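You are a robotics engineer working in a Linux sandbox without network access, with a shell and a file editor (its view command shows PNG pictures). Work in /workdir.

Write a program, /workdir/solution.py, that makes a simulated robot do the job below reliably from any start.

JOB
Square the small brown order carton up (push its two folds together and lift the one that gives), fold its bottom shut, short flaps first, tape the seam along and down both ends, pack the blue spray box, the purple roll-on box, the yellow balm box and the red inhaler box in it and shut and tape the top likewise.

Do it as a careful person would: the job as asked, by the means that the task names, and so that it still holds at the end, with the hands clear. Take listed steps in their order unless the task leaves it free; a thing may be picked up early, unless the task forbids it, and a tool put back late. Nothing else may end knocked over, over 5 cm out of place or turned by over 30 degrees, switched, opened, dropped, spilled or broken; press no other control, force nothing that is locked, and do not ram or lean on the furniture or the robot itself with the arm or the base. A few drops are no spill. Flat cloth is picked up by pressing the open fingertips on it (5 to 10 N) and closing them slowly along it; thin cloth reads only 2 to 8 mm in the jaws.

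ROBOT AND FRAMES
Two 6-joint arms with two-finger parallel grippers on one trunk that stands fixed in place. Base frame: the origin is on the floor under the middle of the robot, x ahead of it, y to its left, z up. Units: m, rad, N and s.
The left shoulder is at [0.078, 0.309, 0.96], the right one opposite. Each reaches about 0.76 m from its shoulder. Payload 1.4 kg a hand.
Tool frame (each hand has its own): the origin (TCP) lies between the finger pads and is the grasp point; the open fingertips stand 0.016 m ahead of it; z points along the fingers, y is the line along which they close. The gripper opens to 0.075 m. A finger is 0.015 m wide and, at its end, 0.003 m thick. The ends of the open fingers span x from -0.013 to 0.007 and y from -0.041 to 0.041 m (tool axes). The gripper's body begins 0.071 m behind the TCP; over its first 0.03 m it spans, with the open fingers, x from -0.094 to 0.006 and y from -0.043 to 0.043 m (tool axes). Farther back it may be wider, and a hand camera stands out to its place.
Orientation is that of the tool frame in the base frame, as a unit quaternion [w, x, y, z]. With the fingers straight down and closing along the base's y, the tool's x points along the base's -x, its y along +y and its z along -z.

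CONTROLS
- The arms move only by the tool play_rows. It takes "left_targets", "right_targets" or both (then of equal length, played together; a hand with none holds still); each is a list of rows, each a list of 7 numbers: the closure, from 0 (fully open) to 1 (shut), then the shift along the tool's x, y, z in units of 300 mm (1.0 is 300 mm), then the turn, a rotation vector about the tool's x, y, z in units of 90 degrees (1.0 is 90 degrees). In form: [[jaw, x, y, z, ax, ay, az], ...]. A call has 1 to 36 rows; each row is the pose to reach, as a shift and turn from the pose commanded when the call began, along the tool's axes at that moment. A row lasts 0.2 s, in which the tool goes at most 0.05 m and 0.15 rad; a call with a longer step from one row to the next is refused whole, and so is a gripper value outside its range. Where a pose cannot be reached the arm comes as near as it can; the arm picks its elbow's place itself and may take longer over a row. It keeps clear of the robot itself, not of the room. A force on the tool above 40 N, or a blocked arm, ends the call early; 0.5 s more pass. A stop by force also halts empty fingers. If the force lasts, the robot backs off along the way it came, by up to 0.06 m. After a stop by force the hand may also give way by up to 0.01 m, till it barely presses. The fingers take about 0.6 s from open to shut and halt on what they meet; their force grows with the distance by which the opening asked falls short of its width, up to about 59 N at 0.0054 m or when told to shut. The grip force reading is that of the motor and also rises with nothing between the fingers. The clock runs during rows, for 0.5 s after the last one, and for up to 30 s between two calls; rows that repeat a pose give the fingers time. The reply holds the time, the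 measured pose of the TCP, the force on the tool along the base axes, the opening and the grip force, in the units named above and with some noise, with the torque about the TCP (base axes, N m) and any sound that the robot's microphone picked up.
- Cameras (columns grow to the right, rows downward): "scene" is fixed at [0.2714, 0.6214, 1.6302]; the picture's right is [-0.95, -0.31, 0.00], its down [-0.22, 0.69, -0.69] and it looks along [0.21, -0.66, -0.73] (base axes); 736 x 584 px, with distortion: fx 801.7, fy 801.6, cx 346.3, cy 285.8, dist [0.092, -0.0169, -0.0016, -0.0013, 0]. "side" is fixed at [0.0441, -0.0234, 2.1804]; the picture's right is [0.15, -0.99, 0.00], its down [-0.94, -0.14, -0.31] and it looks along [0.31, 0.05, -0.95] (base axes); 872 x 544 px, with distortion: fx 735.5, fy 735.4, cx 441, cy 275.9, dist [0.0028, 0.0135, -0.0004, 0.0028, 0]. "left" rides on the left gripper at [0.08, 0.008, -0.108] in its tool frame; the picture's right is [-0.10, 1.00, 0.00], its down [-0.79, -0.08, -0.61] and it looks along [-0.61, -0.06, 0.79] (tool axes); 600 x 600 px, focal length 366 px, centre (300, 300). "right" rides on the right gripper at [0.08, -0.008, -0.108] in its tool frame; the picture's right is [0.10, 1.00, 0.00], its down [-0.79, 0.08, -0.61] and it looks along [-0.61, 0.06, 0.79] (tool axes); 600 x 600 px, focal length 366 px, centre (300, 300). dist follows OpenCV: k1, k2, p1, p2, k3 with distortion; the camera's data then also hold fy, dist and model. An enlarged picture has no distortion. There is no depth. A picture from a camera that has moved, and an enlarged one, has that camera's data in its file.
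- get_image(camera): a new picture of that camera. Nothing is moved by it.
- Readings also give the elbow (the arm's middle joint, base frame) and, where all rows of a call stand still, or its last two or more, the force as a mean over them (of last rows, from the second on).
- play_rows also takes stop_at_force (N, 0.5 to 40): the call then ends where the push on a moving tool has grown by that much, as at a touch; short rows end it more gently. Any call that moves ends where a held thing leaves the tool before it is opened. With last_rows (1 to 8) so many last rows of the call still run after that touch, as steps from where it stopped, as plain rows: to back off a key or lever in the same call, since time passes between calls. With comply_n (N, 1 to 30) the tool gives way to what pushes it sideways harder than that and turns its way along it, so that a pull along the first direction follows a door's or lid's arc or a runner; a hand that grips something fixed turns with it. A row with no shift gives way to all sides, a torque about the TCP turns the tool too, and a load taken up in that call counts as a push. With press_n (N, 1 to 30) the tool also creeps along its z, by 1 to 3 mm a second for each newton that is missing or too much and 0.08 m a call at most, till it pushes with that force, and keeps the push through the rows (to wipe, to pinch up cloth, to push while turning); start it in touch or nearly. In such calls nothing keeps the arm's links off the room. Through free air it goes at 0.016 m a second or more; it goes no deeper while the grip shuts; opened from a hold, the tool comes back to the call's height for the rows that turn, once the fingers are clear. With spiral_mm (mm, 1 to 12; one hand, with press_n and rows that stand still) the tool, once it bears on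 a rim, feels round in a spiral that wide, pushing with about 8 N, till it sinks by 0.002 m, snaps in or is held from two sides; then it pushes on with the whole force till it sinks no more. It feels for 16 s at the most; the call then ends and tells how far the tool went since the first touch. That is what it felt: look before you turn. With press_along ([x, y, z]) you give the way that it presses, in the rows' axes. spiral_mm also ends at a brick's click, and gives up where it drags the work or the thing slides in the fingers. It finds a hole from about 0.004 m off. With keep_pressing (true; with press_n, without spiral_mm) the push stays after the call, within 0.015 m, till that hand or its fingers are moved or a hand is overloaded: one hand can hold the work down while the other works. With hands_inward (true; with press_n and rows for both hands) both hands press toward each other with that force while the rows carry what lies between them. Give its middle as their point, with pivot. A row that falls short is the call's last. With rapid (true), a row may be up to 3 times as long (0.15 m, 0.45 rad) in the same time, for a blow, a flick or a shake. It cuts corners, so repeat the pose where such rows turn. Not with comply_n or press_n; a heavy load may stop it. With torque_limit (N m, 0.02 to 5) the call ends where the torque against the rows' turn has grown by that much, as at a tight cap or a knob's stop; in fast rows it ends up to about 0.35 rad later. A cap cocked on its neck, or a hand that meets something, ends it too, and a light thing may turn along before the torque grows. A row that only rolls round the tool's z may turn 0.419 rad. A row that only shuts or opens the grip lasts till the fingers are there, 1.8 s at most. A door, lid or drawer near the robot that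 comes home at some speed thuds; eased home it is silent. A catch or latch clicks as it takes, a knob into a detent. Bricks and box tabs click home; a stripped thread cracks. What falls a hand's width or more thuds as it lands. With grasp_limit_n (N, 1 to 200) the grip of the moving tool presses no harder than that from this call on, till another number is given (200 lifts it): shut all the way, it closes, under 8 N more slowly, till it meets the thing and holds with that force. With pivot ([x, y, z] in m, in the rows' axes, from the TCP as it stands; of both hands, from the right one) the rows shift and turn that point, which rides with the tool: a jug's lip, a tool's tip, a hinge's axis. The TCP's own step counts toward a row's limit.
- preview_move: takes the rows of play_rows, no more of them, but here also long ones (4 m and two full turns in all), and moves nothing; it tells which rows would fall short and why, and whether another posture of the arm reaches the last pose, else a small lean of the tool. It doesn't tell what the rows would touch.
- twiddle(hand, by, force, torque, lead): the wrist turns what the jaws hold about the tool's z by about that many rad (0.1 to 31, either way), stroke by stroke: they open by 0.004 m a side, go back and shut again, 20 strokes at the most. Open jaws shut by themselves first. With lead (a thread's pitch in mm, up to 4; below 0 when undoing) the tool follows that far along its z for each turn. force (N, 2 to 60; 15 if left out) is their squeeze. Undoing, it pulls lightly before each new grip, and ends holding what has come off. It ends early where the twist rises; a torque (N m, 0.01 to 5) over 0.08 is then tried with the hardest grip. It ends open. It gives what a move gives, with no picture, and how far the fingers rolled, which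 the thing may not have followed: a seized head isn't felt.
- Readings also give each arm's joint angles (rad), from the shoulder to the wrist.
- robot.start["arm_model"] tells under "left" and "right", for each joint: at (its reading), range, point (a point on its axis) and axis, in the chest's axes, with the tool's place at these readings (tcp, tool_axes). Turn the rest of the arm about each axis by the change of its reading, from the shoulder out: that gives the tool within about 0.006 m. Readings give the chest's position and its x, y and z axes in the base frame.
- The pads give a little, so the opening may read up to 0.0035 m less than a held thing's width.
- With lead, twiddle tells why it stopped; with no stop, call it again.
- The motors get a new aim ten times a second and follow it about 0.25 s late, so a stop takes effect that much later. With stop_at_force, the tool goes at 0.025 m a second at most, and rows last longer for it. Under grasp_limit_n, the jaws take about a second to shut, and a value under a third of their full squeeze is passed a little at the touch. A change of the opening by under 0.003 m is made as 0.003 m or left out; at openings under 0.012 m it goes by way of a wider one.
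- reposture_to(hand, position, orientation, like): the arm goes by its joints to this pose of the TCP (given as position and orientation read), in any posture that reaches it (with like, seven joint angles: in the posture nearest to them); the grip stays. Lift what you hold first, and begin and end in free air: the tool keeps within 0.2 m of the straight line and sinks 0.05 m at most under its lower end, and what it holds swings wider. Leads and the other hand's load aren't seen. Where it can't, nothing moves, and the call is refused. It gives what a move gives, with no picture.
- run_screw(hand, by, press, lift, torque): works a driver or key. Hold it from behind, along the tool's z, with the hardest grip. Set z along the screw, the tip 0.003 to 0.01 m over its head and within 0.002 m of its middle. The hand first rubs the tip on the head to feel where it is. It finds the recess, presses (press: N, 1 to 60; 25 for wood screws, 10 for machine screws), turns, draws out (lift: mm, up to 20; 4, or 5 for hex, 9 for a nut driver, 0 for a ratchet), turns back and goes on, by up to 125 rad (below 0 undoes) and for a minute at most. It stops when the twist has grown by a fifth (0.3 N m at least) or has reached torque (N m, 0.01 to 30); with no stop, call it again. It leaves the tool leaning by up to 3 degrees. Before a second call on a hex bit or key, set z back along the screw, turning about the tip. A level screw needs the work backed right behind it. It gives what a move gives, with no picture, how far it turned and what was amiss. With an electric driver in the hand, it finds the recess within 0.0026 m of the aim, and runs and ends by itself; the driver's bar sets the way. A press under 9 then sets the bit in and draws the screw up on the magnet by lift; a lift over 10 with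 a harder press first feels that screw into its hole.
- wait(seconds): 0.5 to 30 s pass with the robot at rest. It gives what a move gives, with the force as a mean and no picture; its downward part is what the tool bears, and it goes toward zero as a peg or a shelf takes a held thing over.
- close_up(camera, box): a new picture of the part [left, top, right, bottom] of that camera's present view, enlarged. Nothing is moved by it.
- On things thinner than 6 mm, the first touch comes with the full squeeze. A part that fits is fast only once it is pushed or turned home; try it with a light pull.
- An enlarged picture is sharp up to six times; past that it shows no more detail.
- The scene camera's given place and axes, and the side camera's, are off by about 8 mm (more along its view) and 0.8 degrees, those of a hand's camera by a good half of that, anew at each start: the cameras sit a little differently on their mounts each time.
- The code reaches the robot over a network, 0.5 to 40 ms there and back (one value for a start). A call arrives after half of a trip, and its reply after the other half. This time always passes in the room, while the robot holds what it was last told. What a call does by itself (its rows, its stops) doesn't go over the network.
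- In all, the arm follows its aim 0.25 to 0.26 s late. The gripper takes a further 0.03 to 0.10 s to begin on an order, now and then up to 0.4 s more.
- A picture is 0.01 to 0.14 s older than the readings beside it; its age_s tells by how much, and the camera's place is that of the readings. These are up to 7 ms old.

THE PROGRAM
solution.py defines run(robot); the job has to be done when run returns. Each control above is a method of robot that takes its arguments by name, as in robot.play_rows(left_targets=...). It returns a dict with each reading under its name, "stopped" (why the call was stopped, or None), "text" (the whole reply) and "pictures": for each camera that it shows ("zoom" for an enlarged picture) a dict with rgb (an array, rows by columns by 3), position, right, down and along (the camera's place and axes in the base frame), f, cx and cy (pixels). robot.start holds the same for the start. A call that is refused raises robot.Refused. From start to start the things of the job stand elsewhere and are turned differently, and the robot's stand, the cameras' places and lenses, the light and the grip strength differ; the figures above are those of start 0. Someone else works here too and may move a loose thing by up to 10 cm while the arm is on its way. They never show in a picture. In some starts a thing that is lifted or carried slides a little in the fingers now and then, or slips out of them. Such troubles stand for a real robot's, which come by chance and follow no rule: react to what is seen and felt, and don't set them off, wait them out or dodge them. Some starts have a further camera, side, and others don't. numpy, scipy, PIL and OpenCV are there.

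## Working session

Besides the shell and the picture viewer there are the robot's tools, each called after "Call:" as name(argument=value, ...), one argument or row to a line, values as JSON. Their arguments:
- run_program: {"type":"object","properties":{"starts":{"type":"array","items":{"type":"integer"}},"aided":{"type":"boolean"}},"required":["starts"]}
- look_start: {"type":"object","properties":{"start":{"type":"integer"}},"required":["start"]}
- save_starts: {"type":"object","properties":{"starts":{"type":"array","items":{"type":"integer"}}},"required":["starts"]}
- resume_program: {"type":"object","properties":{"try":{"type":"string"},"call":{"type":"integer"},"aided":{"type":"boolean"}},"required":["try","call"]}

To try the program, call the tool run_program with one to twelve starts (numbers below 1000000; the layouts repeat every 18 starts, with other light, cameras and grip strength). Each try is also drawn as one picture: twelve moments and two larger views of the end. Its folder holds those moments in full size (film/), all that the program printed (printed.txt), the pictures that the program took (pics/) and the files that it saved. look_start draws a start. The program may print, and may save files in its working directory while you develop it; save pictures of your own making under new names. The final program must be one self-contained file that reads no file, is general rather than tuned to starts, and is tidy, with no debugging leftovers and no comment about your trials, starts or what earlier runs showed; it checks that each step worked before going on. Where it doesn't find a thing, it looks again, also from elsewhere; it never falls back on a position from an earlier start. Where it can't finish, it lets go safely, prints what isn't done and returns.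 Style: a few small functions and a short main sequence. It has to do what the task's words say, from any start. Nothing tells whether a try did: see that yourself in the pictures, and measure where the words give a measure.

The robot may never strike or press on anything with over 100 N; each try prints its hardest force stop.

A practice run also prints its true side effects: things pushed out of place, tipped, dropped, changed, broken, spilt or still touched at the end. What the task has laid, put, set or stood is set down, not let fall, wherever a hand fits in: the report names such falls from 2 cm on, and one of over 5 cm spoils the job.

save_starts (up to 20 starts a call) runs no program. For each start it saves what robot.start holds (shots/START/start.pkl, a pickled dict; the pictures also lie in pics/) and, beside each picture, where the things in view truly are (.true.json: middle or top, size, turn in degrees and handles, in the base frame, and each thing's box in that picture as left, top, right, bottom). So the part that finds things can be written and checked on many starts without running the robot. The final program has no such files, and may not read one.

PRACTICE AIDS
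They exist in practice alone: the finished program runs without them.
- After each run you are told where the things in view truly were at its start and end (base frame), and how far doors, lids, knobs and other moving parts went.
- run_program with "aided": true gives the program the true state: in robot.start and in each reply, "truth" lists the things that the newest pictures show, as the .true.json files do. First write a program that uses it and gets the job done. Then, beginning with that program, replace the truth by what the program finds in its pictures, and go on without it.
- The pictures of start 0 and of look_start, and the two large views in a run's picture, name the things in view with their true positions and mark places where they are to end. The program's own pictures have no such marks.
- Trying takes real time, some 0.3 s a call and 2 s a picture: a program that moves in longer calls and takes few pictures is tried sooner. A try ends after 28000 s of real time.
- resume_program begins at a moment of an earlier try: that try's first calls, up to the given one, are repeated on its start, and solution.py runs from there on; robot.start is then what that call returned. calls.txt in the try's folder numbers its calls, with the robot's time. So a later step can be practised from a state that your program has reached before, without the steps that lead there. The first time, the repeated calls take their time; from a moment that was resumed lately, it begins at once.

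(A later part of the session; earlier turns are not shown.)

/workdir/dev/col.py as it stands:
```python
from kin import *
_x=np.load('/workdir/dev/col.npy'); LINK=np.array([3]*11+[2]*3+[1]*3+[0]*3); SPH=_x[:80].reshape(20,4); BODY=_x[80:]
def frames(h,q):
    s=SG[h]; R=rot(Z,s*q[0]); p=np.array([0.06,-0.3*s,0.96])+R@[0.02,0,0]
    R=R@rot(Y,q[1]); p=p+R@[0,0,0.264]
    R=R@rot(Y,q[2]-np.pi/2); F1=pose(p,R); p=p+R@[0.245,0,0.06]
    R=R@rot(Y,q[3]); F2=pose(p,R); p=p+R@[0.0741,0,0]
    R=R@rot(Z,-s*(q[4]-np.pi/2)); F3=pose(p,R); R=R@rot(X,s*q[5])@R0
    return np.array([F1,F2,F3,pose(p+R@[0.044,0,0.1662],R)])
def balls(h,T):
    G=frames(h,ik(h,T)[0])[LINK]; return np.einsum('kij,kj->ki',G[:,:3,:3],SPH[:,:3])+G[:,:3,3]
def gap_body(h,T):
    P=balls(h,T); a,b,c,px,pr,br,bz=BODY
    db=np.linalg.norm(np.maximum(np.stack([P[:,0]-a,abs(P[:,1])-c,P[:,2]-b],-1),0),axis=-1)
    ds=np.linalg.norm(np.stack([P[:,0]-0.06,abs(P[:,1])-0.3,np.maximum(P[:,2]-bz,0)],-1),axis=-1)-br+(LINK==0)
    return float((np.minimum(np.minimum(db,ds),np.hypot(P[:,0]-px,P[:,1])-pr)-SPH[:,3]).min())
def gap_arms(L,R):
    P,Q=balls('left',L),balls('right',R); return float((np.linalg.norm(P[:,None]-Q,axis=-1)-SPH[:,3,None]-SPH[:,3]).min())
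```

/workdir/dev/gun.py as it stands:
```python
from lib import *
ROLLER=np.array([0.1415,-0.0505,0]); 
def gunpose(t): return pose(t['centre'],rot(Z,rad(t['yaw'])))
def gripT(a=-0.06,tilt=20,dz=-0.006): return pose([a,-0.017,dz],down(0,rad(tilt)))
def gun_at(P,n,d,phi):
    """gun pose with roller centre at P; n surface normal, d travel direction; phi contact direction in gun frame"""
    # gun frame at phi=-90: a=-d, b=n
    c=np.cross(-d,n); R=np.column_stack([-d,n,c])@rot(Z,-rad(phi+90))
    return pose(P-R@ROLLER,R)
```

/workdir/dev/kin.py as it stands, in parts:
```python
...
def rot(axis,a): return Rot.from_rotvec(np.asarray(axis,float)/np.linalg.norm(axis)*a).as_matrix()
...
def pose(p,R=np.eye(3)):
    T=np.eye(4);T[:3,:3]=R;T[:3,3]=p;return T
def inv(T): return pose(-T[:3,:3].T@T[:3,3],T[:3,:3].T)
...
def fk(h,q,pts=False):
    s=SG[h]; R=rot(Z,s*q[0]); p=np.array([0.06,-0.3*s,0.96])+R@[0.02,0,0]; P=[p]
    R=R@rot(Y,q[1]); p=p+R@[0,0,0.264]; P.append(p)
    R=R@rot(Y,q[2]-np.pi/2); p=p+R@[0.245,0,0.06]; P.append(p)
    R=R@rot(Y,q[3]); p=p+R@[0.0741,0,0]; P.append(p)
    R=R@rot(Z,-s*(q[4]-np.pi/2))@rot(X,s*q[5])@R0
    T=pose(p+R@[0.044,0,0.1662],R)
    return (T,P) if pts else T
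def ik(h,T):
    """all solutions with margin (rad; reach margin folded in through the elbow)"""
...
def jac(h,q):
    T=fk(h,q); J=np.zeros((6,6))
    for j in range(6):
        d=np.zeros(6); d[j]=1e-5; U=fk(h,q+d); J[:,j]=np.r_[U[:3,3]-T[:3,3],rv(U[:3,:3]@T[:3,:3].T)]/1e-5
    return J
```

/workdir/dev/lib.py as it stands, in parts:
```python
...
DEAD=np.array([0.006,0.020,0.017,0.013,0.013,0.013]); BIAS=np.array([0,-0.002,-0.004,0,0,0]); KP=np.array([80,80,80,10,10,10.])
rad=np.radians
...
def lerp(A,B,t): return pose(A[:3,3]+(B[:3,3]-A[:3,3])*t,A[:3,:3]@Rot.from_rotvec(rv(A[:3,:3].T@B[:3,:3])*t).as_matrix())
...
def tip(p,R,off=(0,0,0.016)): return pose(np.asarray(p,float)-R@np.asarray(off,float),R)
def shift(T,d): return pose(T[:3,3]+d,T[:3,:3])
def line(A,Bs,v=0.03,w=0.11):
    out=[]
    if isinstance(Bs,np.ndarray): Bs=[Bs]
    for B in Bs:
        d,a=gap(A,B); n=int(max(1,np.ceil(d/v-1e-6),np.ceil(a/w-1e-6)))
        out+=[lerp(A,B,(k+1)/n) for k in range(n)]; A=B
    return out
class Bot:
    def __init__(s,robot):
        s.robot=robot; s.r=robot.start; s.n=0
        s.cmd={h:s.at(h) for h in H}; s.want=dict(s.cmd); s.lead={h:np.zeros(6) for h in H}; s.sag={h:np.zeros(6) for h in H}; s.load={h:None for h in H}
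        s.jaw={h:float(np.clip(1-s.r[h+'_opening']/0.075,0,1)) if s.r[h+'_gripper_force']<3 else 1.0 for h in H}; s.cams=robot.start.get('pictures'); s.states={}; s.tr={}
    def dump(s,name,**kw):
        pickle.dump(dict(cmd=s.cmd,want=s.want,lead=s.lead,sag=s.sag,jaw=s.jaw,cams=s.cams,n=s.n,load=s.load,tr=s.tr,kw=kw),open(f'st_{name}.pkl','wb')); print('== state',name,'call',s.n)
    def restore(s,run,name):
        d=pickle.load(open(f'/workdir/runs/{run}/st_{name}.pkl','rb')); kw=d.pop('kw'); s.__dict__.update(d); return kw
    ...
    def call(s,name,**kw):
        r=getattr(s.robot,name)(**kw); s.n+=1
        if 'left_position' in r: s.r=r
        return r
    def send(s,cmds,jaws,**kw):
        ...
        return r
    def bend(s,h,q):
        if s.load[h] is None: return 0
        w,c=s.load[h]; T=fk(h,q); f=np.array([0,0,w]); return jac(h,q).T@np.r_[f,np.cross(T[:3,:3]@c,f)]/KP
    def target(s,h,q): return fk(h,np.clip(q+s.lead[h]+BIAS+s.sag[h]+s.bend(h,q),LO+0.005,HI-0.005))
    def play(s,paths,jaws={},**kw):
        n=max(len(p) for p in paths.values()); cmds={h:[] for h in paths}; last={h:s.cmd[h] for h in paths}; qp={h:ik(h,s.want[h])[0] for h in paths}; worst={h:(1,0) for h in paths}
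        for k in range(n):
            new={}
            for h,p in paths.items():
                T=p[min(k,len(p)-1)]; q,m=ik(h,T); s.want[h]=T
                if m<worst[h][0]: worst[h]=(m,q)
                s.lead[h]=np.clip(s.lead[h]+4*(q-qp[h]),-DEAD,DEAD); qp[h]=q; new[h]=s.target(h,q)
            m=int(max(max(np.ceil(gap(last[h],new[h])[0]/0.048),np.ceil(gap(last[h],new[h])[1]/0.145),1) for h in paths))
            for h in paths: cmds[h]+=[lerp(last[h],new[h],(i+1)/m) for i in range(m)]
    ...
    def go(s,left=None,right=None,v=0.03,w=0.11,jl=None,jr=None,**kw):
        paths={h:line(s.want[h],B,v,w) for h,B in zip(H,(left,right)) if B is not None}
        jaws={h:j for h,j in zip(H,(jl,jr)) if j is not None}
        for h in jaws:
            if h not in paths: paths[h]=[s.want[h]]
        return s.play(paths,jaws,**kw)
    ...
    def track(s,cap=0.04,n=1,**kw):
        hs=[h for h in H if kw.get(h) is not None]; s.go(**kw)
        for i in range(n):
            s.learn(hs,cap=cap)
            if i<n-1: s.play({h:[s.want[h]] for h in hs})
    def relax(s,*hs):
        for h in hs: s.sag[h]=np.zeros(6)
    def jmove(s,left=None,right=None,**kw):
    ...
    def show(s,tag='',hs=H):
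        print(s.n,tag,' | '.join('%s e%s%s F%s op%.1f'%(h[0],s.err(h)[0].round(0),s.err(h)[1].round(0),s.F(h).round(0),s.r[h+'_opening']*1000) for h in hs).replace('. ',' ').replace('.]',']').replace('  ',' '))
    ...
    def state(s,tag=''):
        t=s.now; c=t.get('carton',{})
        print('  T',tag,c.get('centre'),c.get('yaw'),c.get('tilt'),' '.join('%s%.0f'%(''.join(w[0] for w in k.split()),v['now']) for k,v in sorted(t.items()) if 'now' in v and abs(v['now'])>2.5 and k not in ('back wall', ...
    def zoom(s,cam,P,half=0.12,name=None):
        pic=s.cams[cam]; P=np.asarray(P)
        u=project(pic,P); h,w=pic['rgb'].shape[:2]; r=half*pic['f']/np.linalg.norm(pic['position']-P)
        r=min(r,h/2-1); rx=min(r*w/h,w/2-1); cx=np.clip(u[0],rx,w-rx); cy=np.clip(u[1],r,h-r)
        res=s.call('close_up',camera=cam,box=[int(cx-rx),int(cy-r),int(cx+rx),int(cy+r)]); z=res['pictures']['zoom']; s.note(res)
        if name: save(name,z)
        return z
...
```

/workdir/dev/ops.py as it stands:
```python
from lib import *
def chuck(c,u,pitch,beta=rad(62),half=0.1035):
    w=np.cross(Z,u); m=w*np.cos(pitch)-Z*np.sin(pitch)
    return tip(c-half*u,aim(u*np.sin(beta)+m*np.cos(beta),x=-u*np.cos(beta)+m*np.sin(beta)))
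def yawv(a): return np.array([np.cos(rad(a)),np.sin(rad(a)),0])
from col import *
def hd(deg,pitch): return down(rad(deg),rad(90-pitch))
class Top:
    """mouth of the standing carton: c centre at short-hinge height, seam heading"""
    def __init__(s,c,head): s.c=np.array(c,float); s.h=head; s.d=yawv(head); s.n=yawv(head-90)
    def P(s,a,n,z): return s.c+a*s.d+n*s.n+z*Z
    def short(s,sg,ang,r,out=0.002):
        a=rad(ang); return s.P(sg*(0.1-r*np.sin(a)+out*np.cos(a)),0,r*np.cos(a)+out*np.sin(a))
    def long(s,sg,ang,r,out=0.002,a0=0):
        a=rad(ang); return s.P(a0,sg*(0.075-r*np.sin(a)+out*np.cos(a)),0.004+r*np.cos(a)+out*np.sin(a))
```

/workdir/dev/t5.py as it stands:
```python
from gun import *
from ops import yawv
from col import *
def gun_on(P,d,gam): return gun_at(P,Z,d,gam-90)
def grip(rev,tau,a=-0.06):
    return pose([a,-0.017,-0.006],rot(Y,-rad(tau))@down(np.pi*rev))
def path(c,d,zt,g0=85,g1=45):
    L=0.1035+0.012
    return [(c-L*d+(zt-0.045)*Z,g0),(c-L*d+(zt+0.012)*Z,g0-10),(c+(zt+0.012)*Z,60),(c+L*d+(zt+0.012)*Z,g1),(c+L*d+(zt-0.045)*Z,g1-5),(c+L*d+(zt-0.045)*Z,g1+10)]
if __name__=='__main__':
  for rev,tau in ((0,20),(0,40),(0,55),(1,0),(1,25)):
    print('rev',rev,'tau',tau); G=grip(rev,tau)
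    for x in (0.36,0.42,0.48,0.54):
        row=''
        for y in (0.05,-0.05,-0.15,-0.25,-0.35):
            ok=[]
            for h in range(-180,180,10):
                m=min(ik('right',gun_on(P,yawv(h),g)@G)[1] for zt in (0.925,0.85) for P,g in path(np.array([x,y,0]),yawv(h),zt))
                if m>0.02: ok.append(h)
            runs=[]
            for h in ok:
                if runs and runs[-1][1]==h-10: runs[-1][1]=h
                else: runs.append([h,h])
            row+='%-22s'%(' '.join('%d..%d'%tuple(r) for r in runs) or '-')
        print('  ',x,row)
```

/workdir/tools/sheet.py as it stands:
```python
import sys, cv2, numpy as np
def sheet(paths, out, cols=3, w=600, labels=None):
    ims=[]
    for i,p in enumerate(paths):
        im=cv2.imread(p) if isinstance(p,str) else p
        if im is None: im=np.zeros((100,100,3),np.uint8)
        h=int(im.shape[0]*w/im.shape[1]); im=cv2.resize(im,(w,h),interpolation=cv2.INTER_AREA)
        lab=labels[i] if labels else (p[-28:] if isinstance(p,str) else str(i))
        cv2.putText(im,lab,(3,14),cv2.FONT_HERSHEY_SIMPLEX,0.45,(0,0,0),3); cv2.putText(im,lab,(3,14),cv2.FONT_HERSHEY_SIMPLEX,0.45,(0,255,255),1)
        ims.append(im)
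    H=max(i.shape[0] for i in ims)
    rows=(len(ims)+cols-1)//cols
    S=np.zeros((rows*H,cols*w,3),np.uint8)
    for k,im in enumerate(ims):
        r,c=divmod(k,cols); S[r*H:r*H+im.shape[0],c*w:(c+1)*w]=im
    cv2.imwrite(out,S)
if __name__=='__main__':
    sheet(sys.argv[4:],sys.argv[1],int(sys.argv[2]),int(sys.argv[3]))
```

```bash
cd /workdir; cat > solution.py <<'EOF'
import sys; sys.path.insert(0,'/workdir/dev')
from t5 import *
from ops import *
from solid import *
c=np.array([0.406,-0.072,0.9255]); d=yawv(91); gr=grip(1,0)
def W(out,dep,g): return gun_on(c-(0.1035+0.012+out)*d-dep*Z,d,g)@gr
def run(robot):
    b=Bot(robot); b.restore('049_start3','y')
    def see(tag,name=None,cam='scene'):
        b.show(tag); b.zoom(cam,c-0.1*d,0.12,name); b.state(); t=b.now.get('red tape gun'); print('  gun',t and (t['centre'],t['yaw'],t['tilt'],t['foot_top_z']),[(k,v) for k,v in b.now.items() if 'tape' in k and 'gun' not in k])
    T=b.want['left']; b.go(left=pose(T[:3,3]-0.004*Z,rot(Y,rad(12))@T[:3,:3]),v=0.005,w=0.04)
    b.go(right=shift(b.want['right'],0.08*Z)); b.jmove(right=W(0.07,0.0,85)); b.track(right=W(0.025,0.035,85),n=3,v=0.01); see('pre','a'); b.zoom('side',c-0.1*d,0.15,'a2'); b.dump('x')
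    for o in (0.005,-0.01,-0.025):
        b.go(right=W(o,0.035,85),v=0.005); see(o,'b' if o==-0.025 else None)
    b.go(right=W(-0.025,0.005,85),v=0.005); see('up','c')
    b.go(right=W(0.03,0.005,85),v=0.005); see('off','d')
if __name__=='__main__':
    G1=pose([0.449,-0.521,0.769],rot(Z,rad(45))); a=ik('right',shift(G1@gr,0.2*Z)); e=ik('right',W(0.07,0,85)); print(a,e)
    for s in np.linspace(0,1,6): print((fk('right',a[0]+(e[0]-a[0])*s)@inv(gr)@np.r_[ROLLER,1]).round(3))
EOF
python3 solution.py
```

```text
(array([-0.7524,  0.7592,  0.845 ,  1.5374,  1.5708,  1.6038]), np.float64(-0.0015232936655984464)) (array([ 0.1456, -0.6277,  2.4414, -0.2429,  1.699 , -0.0873]), np.float64(0.6129229663364493))
[ 0.585 -0.457  0.969  1.   ]
[ 0.548 -0.329  0.994  1.   ]
[ 0.482 -0.25   0.98   1.   ]
[ 0.427 -0.225  0.949  1.   ]
[ 0.404 -0.235  0.924  1.   ]
[ 0.409 -0.257  0.926  1.   ]
```

Call:
resume_program(
  try="049_start3",
  call=280,
  aided=true,
)

```text
start 3: the program ran to its end; ended at 746 s after 18 calls; force stops 0; side effects: order carton front bottom is still touched; order gun is still touched; order carton back bottom is still touched; picture: runs/050_start3/film.png
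truly, at the start (base frame, m): small brown order carton middle [0.395, -0.147, 0.742], turned -108.0 degrees; blue spray box middle [0.285, 0.301, 0.757], turned 43.0 degrees; small brown order carton inside top [0.35, -0.133, 0.818], turned -108.0 degrees; purple roll-on box middle [0.448, 0.285, 0.757], turned -118.0 degrees; yellow balm box middle [0.401, 0.141, 0.757], turned 2.0 degrees; red inhaler box middle [0.385, 0.06, 0.781], turned 4.0 degrees; small brown order carton left bottom flap middle [0.319, -0.097, 0.748], turned to 0.0 degrees (shut 90.0, open 0.0); small brown order carton front bottom flap middle [0.308, -0.12, 0.742], turned to 0.0 degrees (shut 90.0, open 0.0); small brown order carton left wall middle [0.403, -0.124, 0.748], turned to 2.0 degrees (shut 90.0, open 0.0); small brown order carton back bottom flap middle [0.262, -0.262, 0.751], turned to 0.0 degrees (shut 90.0, open 0.0); small brown order carton right bottom flap middle [0.258, -0.287, 0.744], turned to -0.0 degrees (shut 90.0, open 0.0); small brown order carton back wall middle [0.349, -0.29, 0.751], turned to 178.0 degrees (shut 90.0, open 0.0); small brown order carton left top flap middle [0.486, -0.15, 0.748], turned to 0.0 degrees (shut 90.0, open 0.0); small brown order carton front top flap middle [0.482, -0.175, 0.742], turned to 0.0 degrees (shut 90.0, open 0.0); small brown order carton right wall middle [0.342, -0.314, 0.744], turned to 2.0 degrees (shut 90.0, open 0.0); carton leaflet middle [0.638, 0.12, 0.873], turned -90.0 degrees
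truly, at the end (base frame, m): small brown order carton middle [0.483, -0.072, 0.869], turned 91.0 degrees; blue spray box middle [0.285, 0.301, 0.757], turned 43.0 degrees; small brown order carton inside top [0.407, -0.073, 0.916], turned 91.0 degrees; purple roll-on box middle [0.448, 0.285, 0.757], turned -118.0 degrees; yellow balm box middle [0.401, 0.142, 0.757], turned 2.0 degrees; red inhaler box middle [0.442, 0.303, 0.816], turned 50.0 degrees; small brown order carton right bottom flap middle [0.405, -0.007, 0.919], turned to 89.1 degrees (shut 90.0, open 0.0); small brown order carton front bottom flap middle [0.446, -0.073, 0.931], turned to 76.9 degrees (shut 90.0, open 0.0); small brown order carton back bottom flap middle [0.366, -0.069, 0.933], turned to 73.3 degrees (shut 90.0, open 0.0); red tape gun middle [0.419, -0.261, 1.071], turned -82.0 degrees; small brown order carton right wall middle [0.405, 0.031, 0.869], turned to 88.2 degrees (shut 90.0, open 0.0); small brown order carton left bottom flap middle [0.408, -0.135, 0.919], turned to 89.2 degrees (shut 90.0, open 0.0); small brown order carton back wall middle [0.33, -0.07, 0.869], turned to 91.8 degrees (shut 90.0, open 0.0); small brown order carton left wall middle [0.408, -0.173, 0.869], turned to 88.2 degrees (shut 90.0, open 0.0); small brown order carton right top flap middle [0.405, 0.031, 0.781], turned to -0.1 degrees (shut 90.0, open 0.0); small brown order carton front top flap middle [0.48, -0.072, 0.778], turned to 4.4 degrees (shut 90.0, open 0.0)
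truly, parts that move: small brown order carton left bottom flap turns from 90 (shut) to 0 (open) degrees: 0 at the start, 0 to 89.7 on the way, 89.2 at the end; small brown order carton front bottom flap turns from 90 (shut) to 0 (open) degrees: 0 at the start, 0 to 82.9 on the way, 76.9 at the end; small brown order carton left wall turns from 90 (shut) to 0 (open) degrees: 2 at the start, 2 to 88.2 on the way, 88.2 at the end; small brown order carton back bottom flap turns from 90 (shut) to 0 (open) degrees: 0 at the start, 0 to 90 on the way, 73.3 at the end; small brown order carton right bottom flap turns from 90 (shut) to 0 (open) degrees: -0 at the start, -0 to 89.7 on the way, 89.1 at the end; small brown order carton back wall turns from 90 (shut) to 0 (open) degrees: 178 at the start, 91.8 to 178 on the way, 91.8 at the end; small brown order carton left top flap turns from 90 (shut) to 0 (open) degrees: 0 at the start, 0 to 1.3 on the way, 1.3 at the end; small brown order carton front top flap turns from 90 (shut) to 0 (open) degrees: 0 at the start, 0 to 4.5 on the way, 4.4 at the end
286 pre l e[ 28 -15 36][ -6 -10 -1] F[-5 2 7] op40.0 | r e[ 0 -0 -1][ 0 0 -0] F[-0 -1 0] op21.8
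  T  [0.483, -0.072, 0.869] 91.0 90 bbf74 fbf77 ftf4 lbf89 lw88 rbf89 rw88
  gun ([0.419, -0.256, 1.032], -91.0, 89, [0.869, 1.195]) []
== state x call 288
289 0.005 l e[ 28 -15 36][ -6 -10 -1] F[-4 1 8] op40.0 | r e[-1 0 -7][-1 1 1] F[-3 -4 -7] op21.8
  T  [0.483, -0.072, 0.869] 91.0 90 bbf73 fbf77 ftf4 lbf89 lw88 rbf89 rw88
  gun ([0.417, -0.237, 1.027], -93.0, 89, [0.863, 1.19]) []
291 -0.01 l e[ 28 -15 36][ -6 -10 -1] F[-5 2 8] op40.0 | r e[-0 -1 -7][-1 0 0] F[-4 -5 -7] op21.8
  T  [0.483, -0.072, 0.869] 91.0 90 bbf73 fbf77 ftf4 lbf89 lw88 rbf89 rw88
  gun ([0.417, -0.224, 1.027], -92.0, 89, [0.864, 1.191]) []
293 -0.025 l e[ 28 -15 36][ -6 -10 -1] F[-5 1 8] op40.0 | r e[-1 0 -6][-1 0 1] F[-4 -3 -7] op21.8
  T  [0.483, -0.072, 0.869] 91.0 90 bbf73 fbf77 ftf4 lbf89 lw88 rbf89 rw88
  gun ([0.417, -0.208, 1.029], -91.0, 89, [0.865, 1.192]) []
295 up l e[ 28 -15 36][ -6 -10 -1] F[-5 2 8] op40.0 | r e[-1 -2 2][ 0 -1 -0] F[ 0 -0 -8] op21.8
  T  [0.483, -0.072, 0.869] 91.0 90 bbf73 fbf77 ftf4 lbf89 lw88 rbf89 rw88
  gun ([0.418, -0.209, 1.066], -84.0, 91, [0.902, 1.229]) []
297 off l e[ 28 -15 36][ -6 -10 -1] F[-4 2 8] op40.0 | r e[-2 -2 8][-0 -2 0] F[ 4 3 -0] op21.8
  T  [0.483, -0.072, 0.869] 91.0 90 bbf73 fbf77 ftf4 lbf89 lw88 rbf89 rw88
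  gun ([0.419, -0.261, 1.071], -82.0, 91, [0.908, 1.234]) []
```

```bash
cd /workdir; R=runs/050_start3; python3 tools/sheet.py v/a.png 3 600 $R/my_a.png $R/my_a2.png $R/my_b.png $R/my_c.png $R/my_d.png
```

```text
(no output)
```

View /workdir/v/a.png

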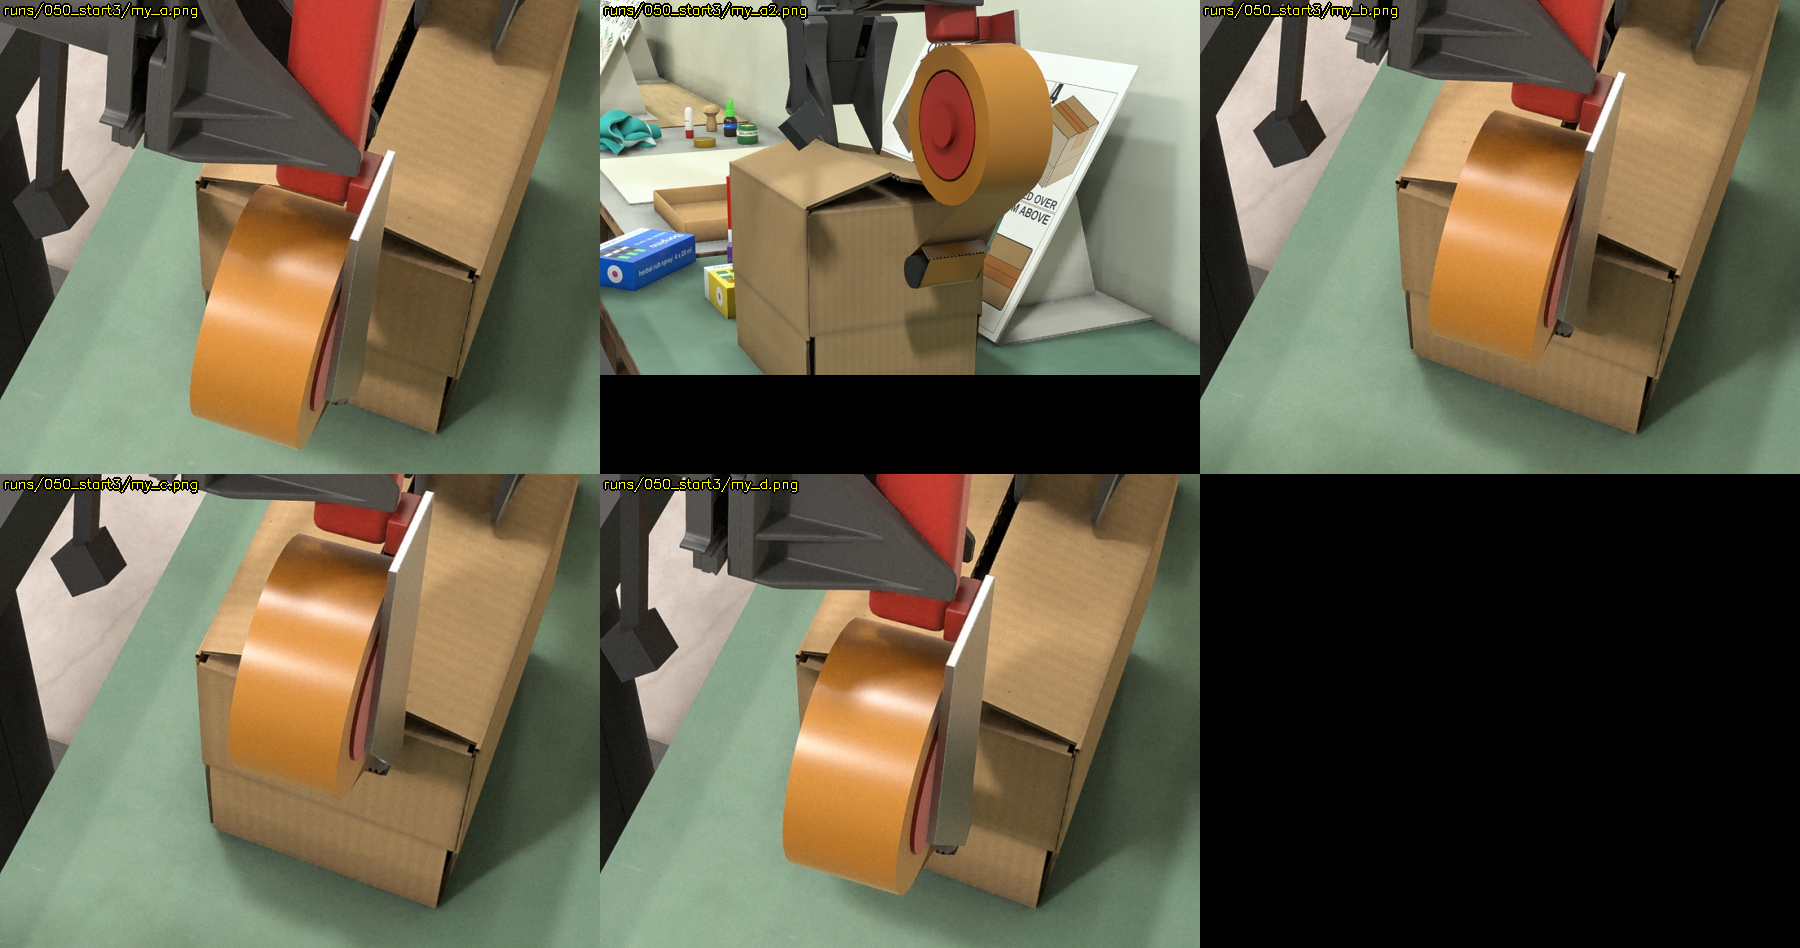

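```bash
cd /workdir; python3 - <<'EOF'
import re
s=open('dev/lib.py').read()
s=s.replace("""    def bend(s,h,q):
        if s.load[h] is None: return 0
        w,c=s.load[h]; T=fk(h,q); f=np.array([0,0,w]); return jac(h,q).T@np.r_[f,np.cross(T[:3,:3]@c,f)]/KP
""","""    def bend(s,h,q):
        R=fk(h,q)[:3,:3]; w=np.zeros(6)
        if s.load[h] is not None: f=s.load[h][0]*Z; w+=np.r_[f,np.cross(R@s.load[h][1],f)]
        if s.push[h] is not None: f=np.asarray(s.push[h][0],float); w+=np.r_[f,np.cross(R@s.push[h][1],f)]
        return jac(h,q).T@w/KP
    def press(s,h,F,at=(0,0,0.016),T=None,n=3):
        F0=np.zeros(3) if s.push[h] is None else s.push[h][0]; A=s.want[h]; T=A if T is None else T; cmds=[]; qp=ik(h,A)[0]
        for k in range(1,n+1):
            s.push[h]=(F0+(np.asarray(F)-F0)*k/n,np.asarray(at)); s.want[h]=lerp(A,T,k/n); q=ik(h,s.want[h])[0]
            s.lead[h]=np.clip(s.lead[h]+4*(q-qp),-DEAD,DEAD); qp=q
            cmds+=line(cmds[-1] if cmds else s.cmd[h],s.target(h,q),0.045,0.14)
        return s.send({h:cmds},{})
""")
s=s.replace("s.load={h:None for h in H}\n","s.load={h:None for h in H}; s.push={h:None for h in H}\n")
s=s.replace("load=s.load,tr=s.tr","load=s.load,push=s.push,tr=s.tr")
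open('dev/lib.py','w').write(s)
EOF
cat > solution.py <<'EOF'
import sys; sys.path.insert(0,'/workdir/dev')
from t5 import *
from ops import *
from solid import *
c=np.array([0.406,-0.072,0.9255]); d=yawv(91); gr=pose([0.003,-0.005,0],rot(Z,rad(-7)))@pose([0,0,0.009])@grip(1,0)
def W(out,dep,g): return gun_on(c-(0.1035+0.012+out)*d-dep*Z,d,g)@gr
def run(robot):
    b=Bot(robot); b.restore('049_start3','y')
    def see(tag,name=None,cam='side'):
        b.show(tag); b.zoom(cam,c-0.1*d,0.12,name); b.state(); t=b.now.get('red tape gun'); print('  gun',t and (t['centre'],t['yaw'],t['tilt'],t['foot_top_z']),[(k,v) for k,v in b.now.items() if 'tape' in k and 'gun' not in k])
    T=tip(c+0.05*d-0.003*X-0.003*Z,rot(Y,rad(3))@hd(-88,35)); b.relax('left'); b.press('left',-20*Z,T=T,n=5); 
    b.go(right=shift(b.want['right'],0.08*Z)); b.jmove(right=W(0.07,0.0,85)); b.track(right=W(0.025,0.035,85),n=3,v=0.01); see('pre','a'); print((b.want['right']@inv(gr))[:3,3]); b.dump('x')
    for o in (0.005,-0.01,-0.025):
        b.go(right=W(o,0.035,85),v=0.005); see(o,'b' if o==-0.025 else None)
    b.go(right=W(-0.025,0.005,85),v=0.005); see('up','c')
    b.go(right=W(0.03,0.005,85),v=0.005); see('off','d')
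if __name__=='__main__':
    T=W(0.025,0.035,85); G=T@inv(grip(1,0)); print(G[:3,3],np.degrees(np.arcsin(-G[2,0])),ik('right',T)[1])
EOF
python3 solution.py
```

```text
[ 0.4    -0.2459  1.0324] 87.99999999999987 0.4742298662419939
```

Call:
resume_program(
  try="049_start3",
  call=280,
  aided=true,
)

```text
start 3: the program ran to its end; ended at 746 s after 17 calls; force stops 0; side effects: order carton back bottom is still touched; order carton front bottom is still touched; order gun is still touched; order gun does not stay where it was left; picture: runs/051_start3/film.png
truly, at the start (base frame, m): small brown order carton middle [0.395, -0.147, 0.742], turned -108.0 degrees; blue spray box middle [0.285, 0.301, 0.757], turned 43.0 degrees; small brown order carton inside top [0.35, -0.133, 0.818], turned -108.0 degrees; purple roll-on box middle [0.448, 0.285, 0.757], turned -118.0 degrees; yellow balm box middle [0.401, 0.141, 0.757], turned 2.0 degrees; red inhaler box middle [0.385, 0.06, 0.781], turned 4.0 degrees; small brown order carton left bottom flap middle [0.319, -0.097, 0.748], turned to 0.0 degrees (shut 90.0, open 0.0); small brown order carton front bottom flap middle [0.308, -0.12, 0.742], turned to 0.0 degrees (shut 90.0, open 0.0); small brown order carton left wall middle [0.403, -0.124, 0.748], turned to 2.0 degrees (shut 90.0, open 0.0); small brown order carton back bottom flap middle [0.262, -0.262, 0.751], turned to 0.0 degrees (shut 90.0, open 0.0); small brown order carton right bottom flap middle [0.258, -0.287, 0.744], turned to -0.0 degrees (shut 90.0, open 0.0); small brown order carton back wall middle [0.349, -0.29, 0.751], turned to 178.0 degrees (shut 90.0, open 0.0); small brown order carton left top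 flap middle [0.486, -0.15, 0.748], turned to 0.0 degrees (shut 90.0, open 0.0); small brown order carton front top flap middle [0.482, -0.175, 0.742], turned to 0.0 degrees (shut 90.0, open 0.0); small brown order carton right wall middle [0.342, -0.314, 0.744], turned to 2.0 degrees (shut 90.0, open 0.0); carton leaflet middle [0.638, 0.12, 0.873], turned -90.0 degrees
truly, at the end (base frame, m): small brown order carton middle [0.482, -0.072, 0.869], turned 91.0 degrees; blue spray box middle [0.285, 0.301, 0.757], turned 43.0 degrees; small brown order carton inside top [0.405, -0.073, 0.916], turned 91.0 degrees; purple roll-on box middle [0.448, 0.285, 0.757], turned -118.0 degrees; yellow balm box middle [0.401, 0.142, 0.757], turned 2.0 degrees; red inhaler box middle [0.442, 0.303, 0.816], turned 50.0 degrees; small brown order carton right bottom flap middle [0.403, -0.007, 0.918], turned to 90.0 degrees (shut 90.0, open 0.0); small brown order carton back bottom flap middle [0.366, -0.069, 0.922], turned to 90.1 degrees (shut 90.0, open 0.0); small brown order carton front bottom flap middle [0.444, -0.072, 0.922], turned to 90.3 degrees (shut 90.0, open 0.0); red tape gun middle [0.408, -0.261, 1.069], turned -68.0 degrees; small brown order carton right wall middle [0.404, 0.031, 0.869], turned to 88.2 degrees (shut 90.0, open 0.0); small brown order carton back wall middle [0.328, -0.07, 0.869], turned to 91.8 degrees (shut 90.0, open 0.0); small brown order carton left bottom flap middle [0.407, -0.134, 0.918], turned to 90.0 degrees (shut 90.0, open 0.0); small brown order carton left wall middle [0.406, -0.173, 0.869], turned to 88.2 degrees (shut 90.0, open 0.0); small brown order carton back top flap middle [0.33, -0.07, 0.778], turned to 3.0 degrees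 (shut 90.0, open 0.0); small brown order carton front top flap middle [0.48, -0.072, 0.778], turned to 3.4 degrees (shut 90.0, open 0.0)
truly, parts that move: small brown order carton left bottom flap turns from 90 (shut) to 0 (open) degrees: 0 at the start, 0 to 90 on the way, 90 at the end; small brown order carton front bottom flap turns from 90 (shut) to 0 (open) degrees: 0 at the start, 0 to 90.3 on the way, 90.3 at the end; small brown order carton left wall turns from 90 (shut) to 0 (open) degrees: 2 at the start, 2 to 88.2 on the way, 88.2 at the end; small brown order carton back bottom flap turns from 90 (shut) to 0 (open) degrees: 0 at the start, 0 to 90.3 on the way, 90.1 at the end; small brown order carton right bottom flap turns from 90 (shut) to 0 (open) degrees: -0 at the start, -0 to 90 on the way, 90 at the end; small brown order carton back wall turns from 90 (shut) to 0 (open) degrees: 178 at the start, 91.8 to 178 on the way, 91.8 at the end; small brown order carton left top flap turns from 90 (shut) to 0 (open) degrees: 0 at the start, 0 to 0 on the way, 0 at the end; small brown order carton front top flap turns from 90 (shut) to 0 (open) degrees: 0 at the start, 0 to 4.1 on the way, 3.4 at the end
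286 pre l e[ 1 1 -1][ 0 -0 1] F[-3 0 15] op39.6 | r e[ 1 -1 -0][ 0 0 -0] F[ 1 0 -0] op21.8
  T  [0.482, -0.072, 0.869] 91.0 90 bbf90 btf3 fbf90 ftf3 lbf90 lw88 rbf90 rw88
  gun ([0.41, -0.254, 1.028], -99.0, 89, [0.87, 1.186]) []
[ 0.4091 -0.2504  1.0359]
== state x call 287
288 0.005 l e[ 2 1 -1][ 0 -0 1] F[-4 0 15] op39.6 | r e[-2 -2 1][ 0 -1 0] F[-2 -3 -6] op21.8
  T  [0.482, -0.072, 0.869] 91.0 90 bbf90 btf3 fbf90 ftf3 lbf90 lw88 rbf90 rw88
  gun ([0.407, -0.235, 1.029], -88.0, 90, [0.872, 1.187]) []
290 -0.01 l e[ 2 1 -1][ 0 -0 1] F[-3 1 16] op39.6 | r e[-2 -5 -4][-1 -0 -1] F[-4 -6 -8] op21.8
  T  [0.482, -0.072, 0.869] 91.0 90 bbf90 btf3 fbf90 ftf3 lbf90 lw88 rbf90 rw88
  gun ([0.406, -0.224, 1.025], -93.0, 90, [0.866, 1.184]) []
292 -0.025 l e[ 2 1 -1][ 0 -0 1] F[-3 0 16] op39.6 | r e[ -2 -11 -7][-2 0 -2] F[-3 -5 -7] op21.8
  T  [0.482, -0.072, 0.869] 91.0 90 bbf90 btf3 fbf90 ftf3 lbf90 lw88 rbf90 rw88
  gun ([0.405, -0.218, 1.023], -96.0, 89, [0.863, 1.184]) []
294 up l e[ 2 1 -1][ 1 -0 0] F[-4 1 16] op39.6 | r e[ -3 -13 -1][-2 -1 -2] F[ 2 -2 -10] op21.8
  T  [0.482, -0.072, 0.869] 91.0 90 bbf90 btf3 fbf90 ftf3 lbf90 lw88 rbf90 rw88
  gun ([0.405, -0.219, 1.058], -88.0, 90, [0.898, 1.218]) []
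296 off l e[ 2 1 -1][ 1 -0 1] F[-3 1 16] op39.6 | r e[-4 -4 10][-1 -2 -0] F[ 4 3 -2] op21.8
  T  [0.482, -0.072, 0.869] 91.0 90 bbf90 btf3 fbf90 ftf3 lbf90 lw88 rbf90 rw88
  gun ([0.408, -0.261, 1.069], -68.0, 92, [0.91, 1.228]) []
```

```bash
cd /workdir; R=runs/051_start3; python3 tools/sheet.py v/a.png 2 800 $R/my_a.png $R/my_b.png $R/my_c.png $R/my_d.png
```

```text
(no output)
```

View /workdir/v/a.png

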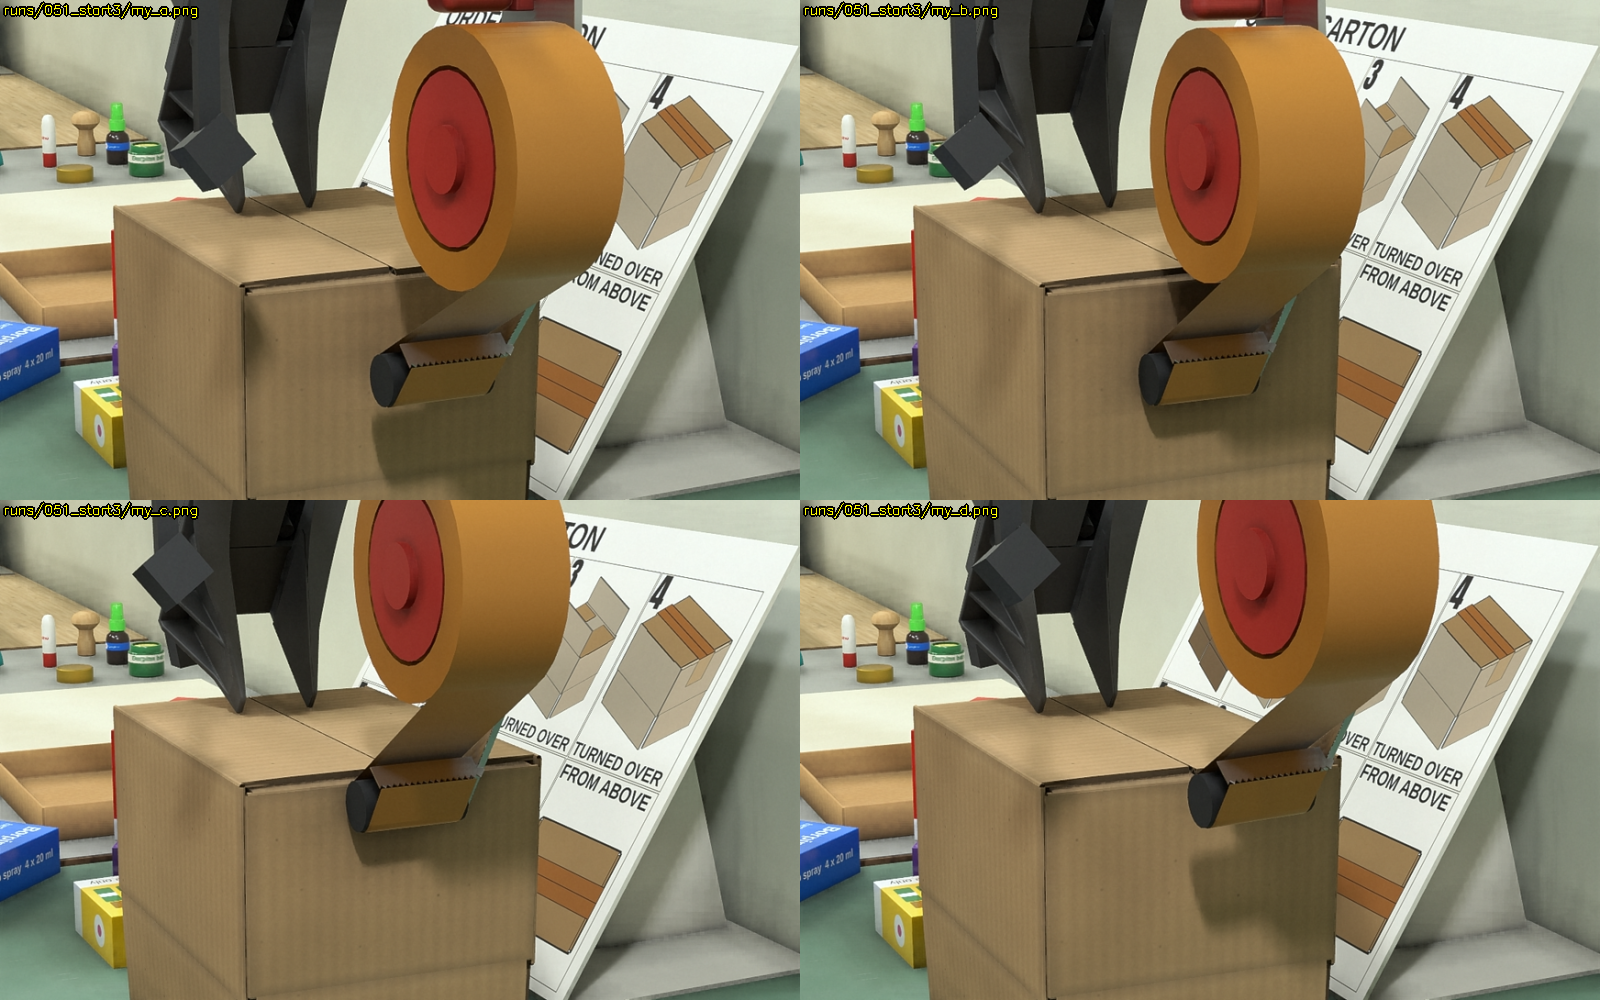

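```bash
cd /workdir
cat > solution.py <<'EOF'
import sys; sys.path.insert(0,'/workdir/dev')
from t5 import *
from ops import *
from solid import *
c=np.array([0.406,-0.072,0.9255]); d=yawv(91); gr=pose([0.003,-0.005,0],rot(Z,rad(-7)))@pose([0,0,0.009])@grip(1,0); AT=(inv(gr)@np.r_[ROLLER,1])[:3]
def W(out,dep,g): return gun_on(c-(0.1035+0.012+out)*d-dep*Z,d,g)@gr
def run(robot):
    b=Bot(robot); b.restore('051_start3','x')
    def see(tag,name=None,cam='side'):
        b.show(tag); b.zoom(cam,c-0.08*d,0.1,name); b.state(); t=b.now.get('red tape gun'); print('  gun',t and (t['centre'],t['yaw'],t['tilt'],t['foot_top_z']),[(k,v) for k,v in b.now.items() if 'tape' in k and 'gun' not in k])
    b.press('left',-26*Z-3*d)
    b.go(right=W(-0.005,0.035,83),v=0.005); b.press('right',7*d,AT); b.call('wait',seconds=3); see('press','a')
    b.go(right=W(-0.005,0.02,83),v=0.003); see('up','b')
    b.go(right=W(-0.005,0.005,83),v=0.003); see('up','c')
    b.press('right',5*d-5*Z,AT,T=W(-0.009,-0.008,75)); b.press('right',-10*Z,AT,T=W(-0.02,-0.012,65)); see('top','d')
    b.go(right=W(-0.06,-0.012,60),v=0.003); see('top','e')
    b.press('right',0*Z,AT); b.go(right=W(-0.06,-0.045,60),v=0.005); see('off','f')
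EOF
python3 solution.py
```

```text
(no output)
```

Call:
resume_program(
  try="051_start3",
  call=287,
  aided=true,
)

```text
start 3: the program ran to its end; ended at 759 s after 17 calls; force stops 0; side effects: order carton back bottom is still touched; order carton front bottom is still touched; order gun is still touched; picture: runs/052_start3/film.png
truly, at the start (base frame, m): small brown order carton middle [0.395, -0.147, 0.742], turned -108.0 degrees; blue spray box middle [0.285, 0.301, 0.757], turned 43.0 degrees; small brown order carton inside top [0.35, -0.133, 0.818], turned -108.0 degrees; purple roll-on box middle [0.448, 0.285, 0.757], turned -118.0 degrees; yellow balm box middle [0.401, 0.141, 0.757], turned 2.0 degrees; red inhaler box middle [0.385, 0.06, 0.781], turned 4.0 degrees; small brown order carton left bottom flap middle [0.319, -0.097, 0.748], turned to 0.0 degrees (shut 90.0, open 0.0); small brown order carton front bottom flap middle [0.308, -0.12, 0.742], turned to 0.0 degrees (shut 90.0, open 0.0); small brown order carton left wall middle [0.403, -0.124, 0.748], turned to 2.0 degrees (shut 90.0, open 0.0); small brown order carton back bottom flap middle [0.262, -0.262, 0.751], turned to 0.0 degrees (shut 90.0, open 0.0); small brown order carton right bottom flap middle [0.258, -0.287, 0.744], turned to -0.0 degrees (shut 90.0, open 0.0); small brown order carton back wall middle [0.349, -0.29, 0.751], turned to 178.0 degrees (shut 90.0, open 0.0); small brown order carton left top flap middle [0.486, -0.15, 0.748], turned to 0.0 degrees (shut 90.0, open 0.0); small brown order carton front top flap middle [0.482, -0.175, 0.742], turned to 0.0 degrees (shut 90.0, open 0.0); small brown order carton right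 wall middle [0.342, -0.314, 0.744], turned to 2.0 degrees (shut 90.0, open 0.0); carton leaflet middle [0.638, 0.12, 0.873], turned -90.0 degrees
truly, at the end (base frame, m): small brown order carton middle [0.49, -0.025, 0.869], turned 92.0 degrees; blue spray box middle [0.285, 0.301, 0.757], turned 43.0 degrees; small brown order carton inside top [0.413, -0.028, 0.916], turned 92.0 degrees; purple roll-on box middle [0.448, 0.285, 0.757], turned -118.0 degrees; yellow balm box middle [0.401, 0.142, 0.757], turned 2.0 degrees; red inhaler box middle [0.442, 0.303, 0.816], turned 50.0 degrees; small brown order carton back bottom flap middle [0.374, -0.024, 0.927], turned to 82.2 degrees (shut 90.0, open 0.0); small brown order carton front bottom flap middle [0.452, -0.026, 0.927], turned to 82.2 degrees (shut 90.0, open 0.0); small brown order carton right bottom flap middle [0.41, 0.038, 0.919], turned to 89.4 degrees (shut 90.0, open 0.0); small brown order carton left bottom flap middle [0.416, -0.089, 0.919], turned to 89.4 degrees (shut 90.0, open 0.0); red tape gun middle [0.407, -0.105, 1.087], turned -98.0 degrees; small brown order carton back wall middle [0.336, -0.025, 0.869], turned to 91.9 degrees (shut 90.0, open 0.0); small brown order carton right wall middle [0.409, 0.077, 0.869], turned to 88.1 degrees (shut 90.0, open 0.0); small brown order carton left wall middle [0.416, -0.127, 0.869], turned to 88.1 degrees (shut 90.0, open 0.0); small brown order carton back top flap middle [0.336, -0.025, 0.778], turned to 0.2 degrees (shut 90.0, open 0.0); small brown order carton front top flap middle [0.488, -0.025, 0.778], turned to 2.7 degrees (shut 90.0, open 0.0)
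truly, parts that move: small brown order carton left bottom flap turns from 90 (shut) to 0 (open) degrees: 0 at the start, 0 to 90 on the way, 89.4 at the end; small brown order carton front bottom flap turns from 90 (shut) to 0 (open) degrees: 0 at the start, 0 to 90.3 on the way, 82.2 at the end; small brown order carton left wall turns from 90 (shut) to 0 (open) degrees: 2 at the start, 2 to 88.2 on the way, 88.1 at the end; small brown order carton back bottom flap turns from 90 (shut) to 0 (open) degrees: 0 at the start, 0 to 90.3 on the way, 82.2 at the end; small brown order carton right bottom flap turns from 90 (shut) to 0 (open) degrees: -0 at the start, -0 to 90 on the way, 89.4 at the end; small brown order carton back wall turns from 90 (shut) to 0 (open) degrees: 178 at the start, 91.8 to 178 on the way, 91.9 at the end; small brown order carton left top flap turns from 90 (shut) to 0 (open) degrees: 0 at the start, 0 to 0 on the way, 0 at the end; small brown order carton front top flap turns from 90 (shut) to 0 (open) degrees: 0 at the start, 0 to 4.1 on the way, 2.7 at the end
STOP 288 stopped in row 3 (left hand): the arm was blocked (hand on something outside); the commanded pose is now the measured one
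291 press l e[ 2 -2 3][-1 -1 -0] F[-0 0 3] op39.6 | r e[ -5 20 -21][6 5 4] F[-3 -6 -7] op21.8
  T  [0.481, -0.036, 0.869] 89.0 90 bbf86 fbf85 lbf90 lw88 rbf90 rw88
  gun ([0.4, -0.196, 1.007], -168.0, 85, [0.851, 1.163]) []
293 up l e[ 2 -3 4][-1 -1 -0] F[ 0 -0 3] op39.6 | r e[ -4 21 -15][7 3 5] F[ -1 -1 -10] op21.8
  T  [0.481, -0.031, 0.869] 89.0 90 bbf85 fbf84 lbf90 lw88 rbf90 rw88
  gun ([0.402, -0.194, 1.026], -177.0, 87, [0.871, 1.181]) []
295 up l e[ 3 -3 4][-1 -1 -0] F[0 0 2] op39.6 | r e[ -3 21 -14][7 3 5] F[ 0 0 -9] op21.8
  T  [0.481, -0.03, 0.869] 89.0 90 bbf85 fbf84 lbf90 lw88 rbf90 rw88
  gun ([0.404, -0.193, 1.043], -176.0, 86, [0.888, 1.198]) []
298 top l e[ 3 -3 4][-1 -1 -0] F[ 0 -0 3] op39.6 | r e[-11 -0 -87][-4 15 2] F[-2 -6 -7] op21.8
  T  [0.481, -0.03, 0.869] 89.0 90 bbf84 fbf83 lbf90 lw88 rbf90 rw88
  gun ([0.389, -0.161, 1.002], -112.0, 75, [0.835, 1.168]) []
300 top l e[ 3 -3 5][-1 -1 -0] F[1 0 3] op39.6 | r e[-11 -16 -84][-7 13 -1] F[-2 -9 -6] op21.8
  T  [0.481, -0.03, 0.869] 89.0 90 bbf84 fbf82 lbf89 lw88 rbf90 rw88
  gun ([0.39, -0.124, 1.007], -107.0, 76, [0.845, 1.169]) []
303 off l e[ 4 -3 6][-1 -1 -0] F[-0 -0 2] op39.6 | r e[ 2 -4 -29][-0 6 -0] F[-0 -1 -9] op21.8
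  T  [0.49, -0.025, 0.869] 92.0 90 bbf82 fbf82 ftf3 lbf89 lw88 rbf89 rw88
  gun ([0.407, -0.105, 1.087], -98.0, 84, [0.921, 1.253]) []
```

```bash
cd /workdir; R=runs/052_start3; python3 tools/sheet.py v/a.png 3 600 $R/my_a.png $R/my_b.png $R/my_c.png $R/my_d.png $R/my_e.png $R/my_f.png
```

```text
(no output)
```

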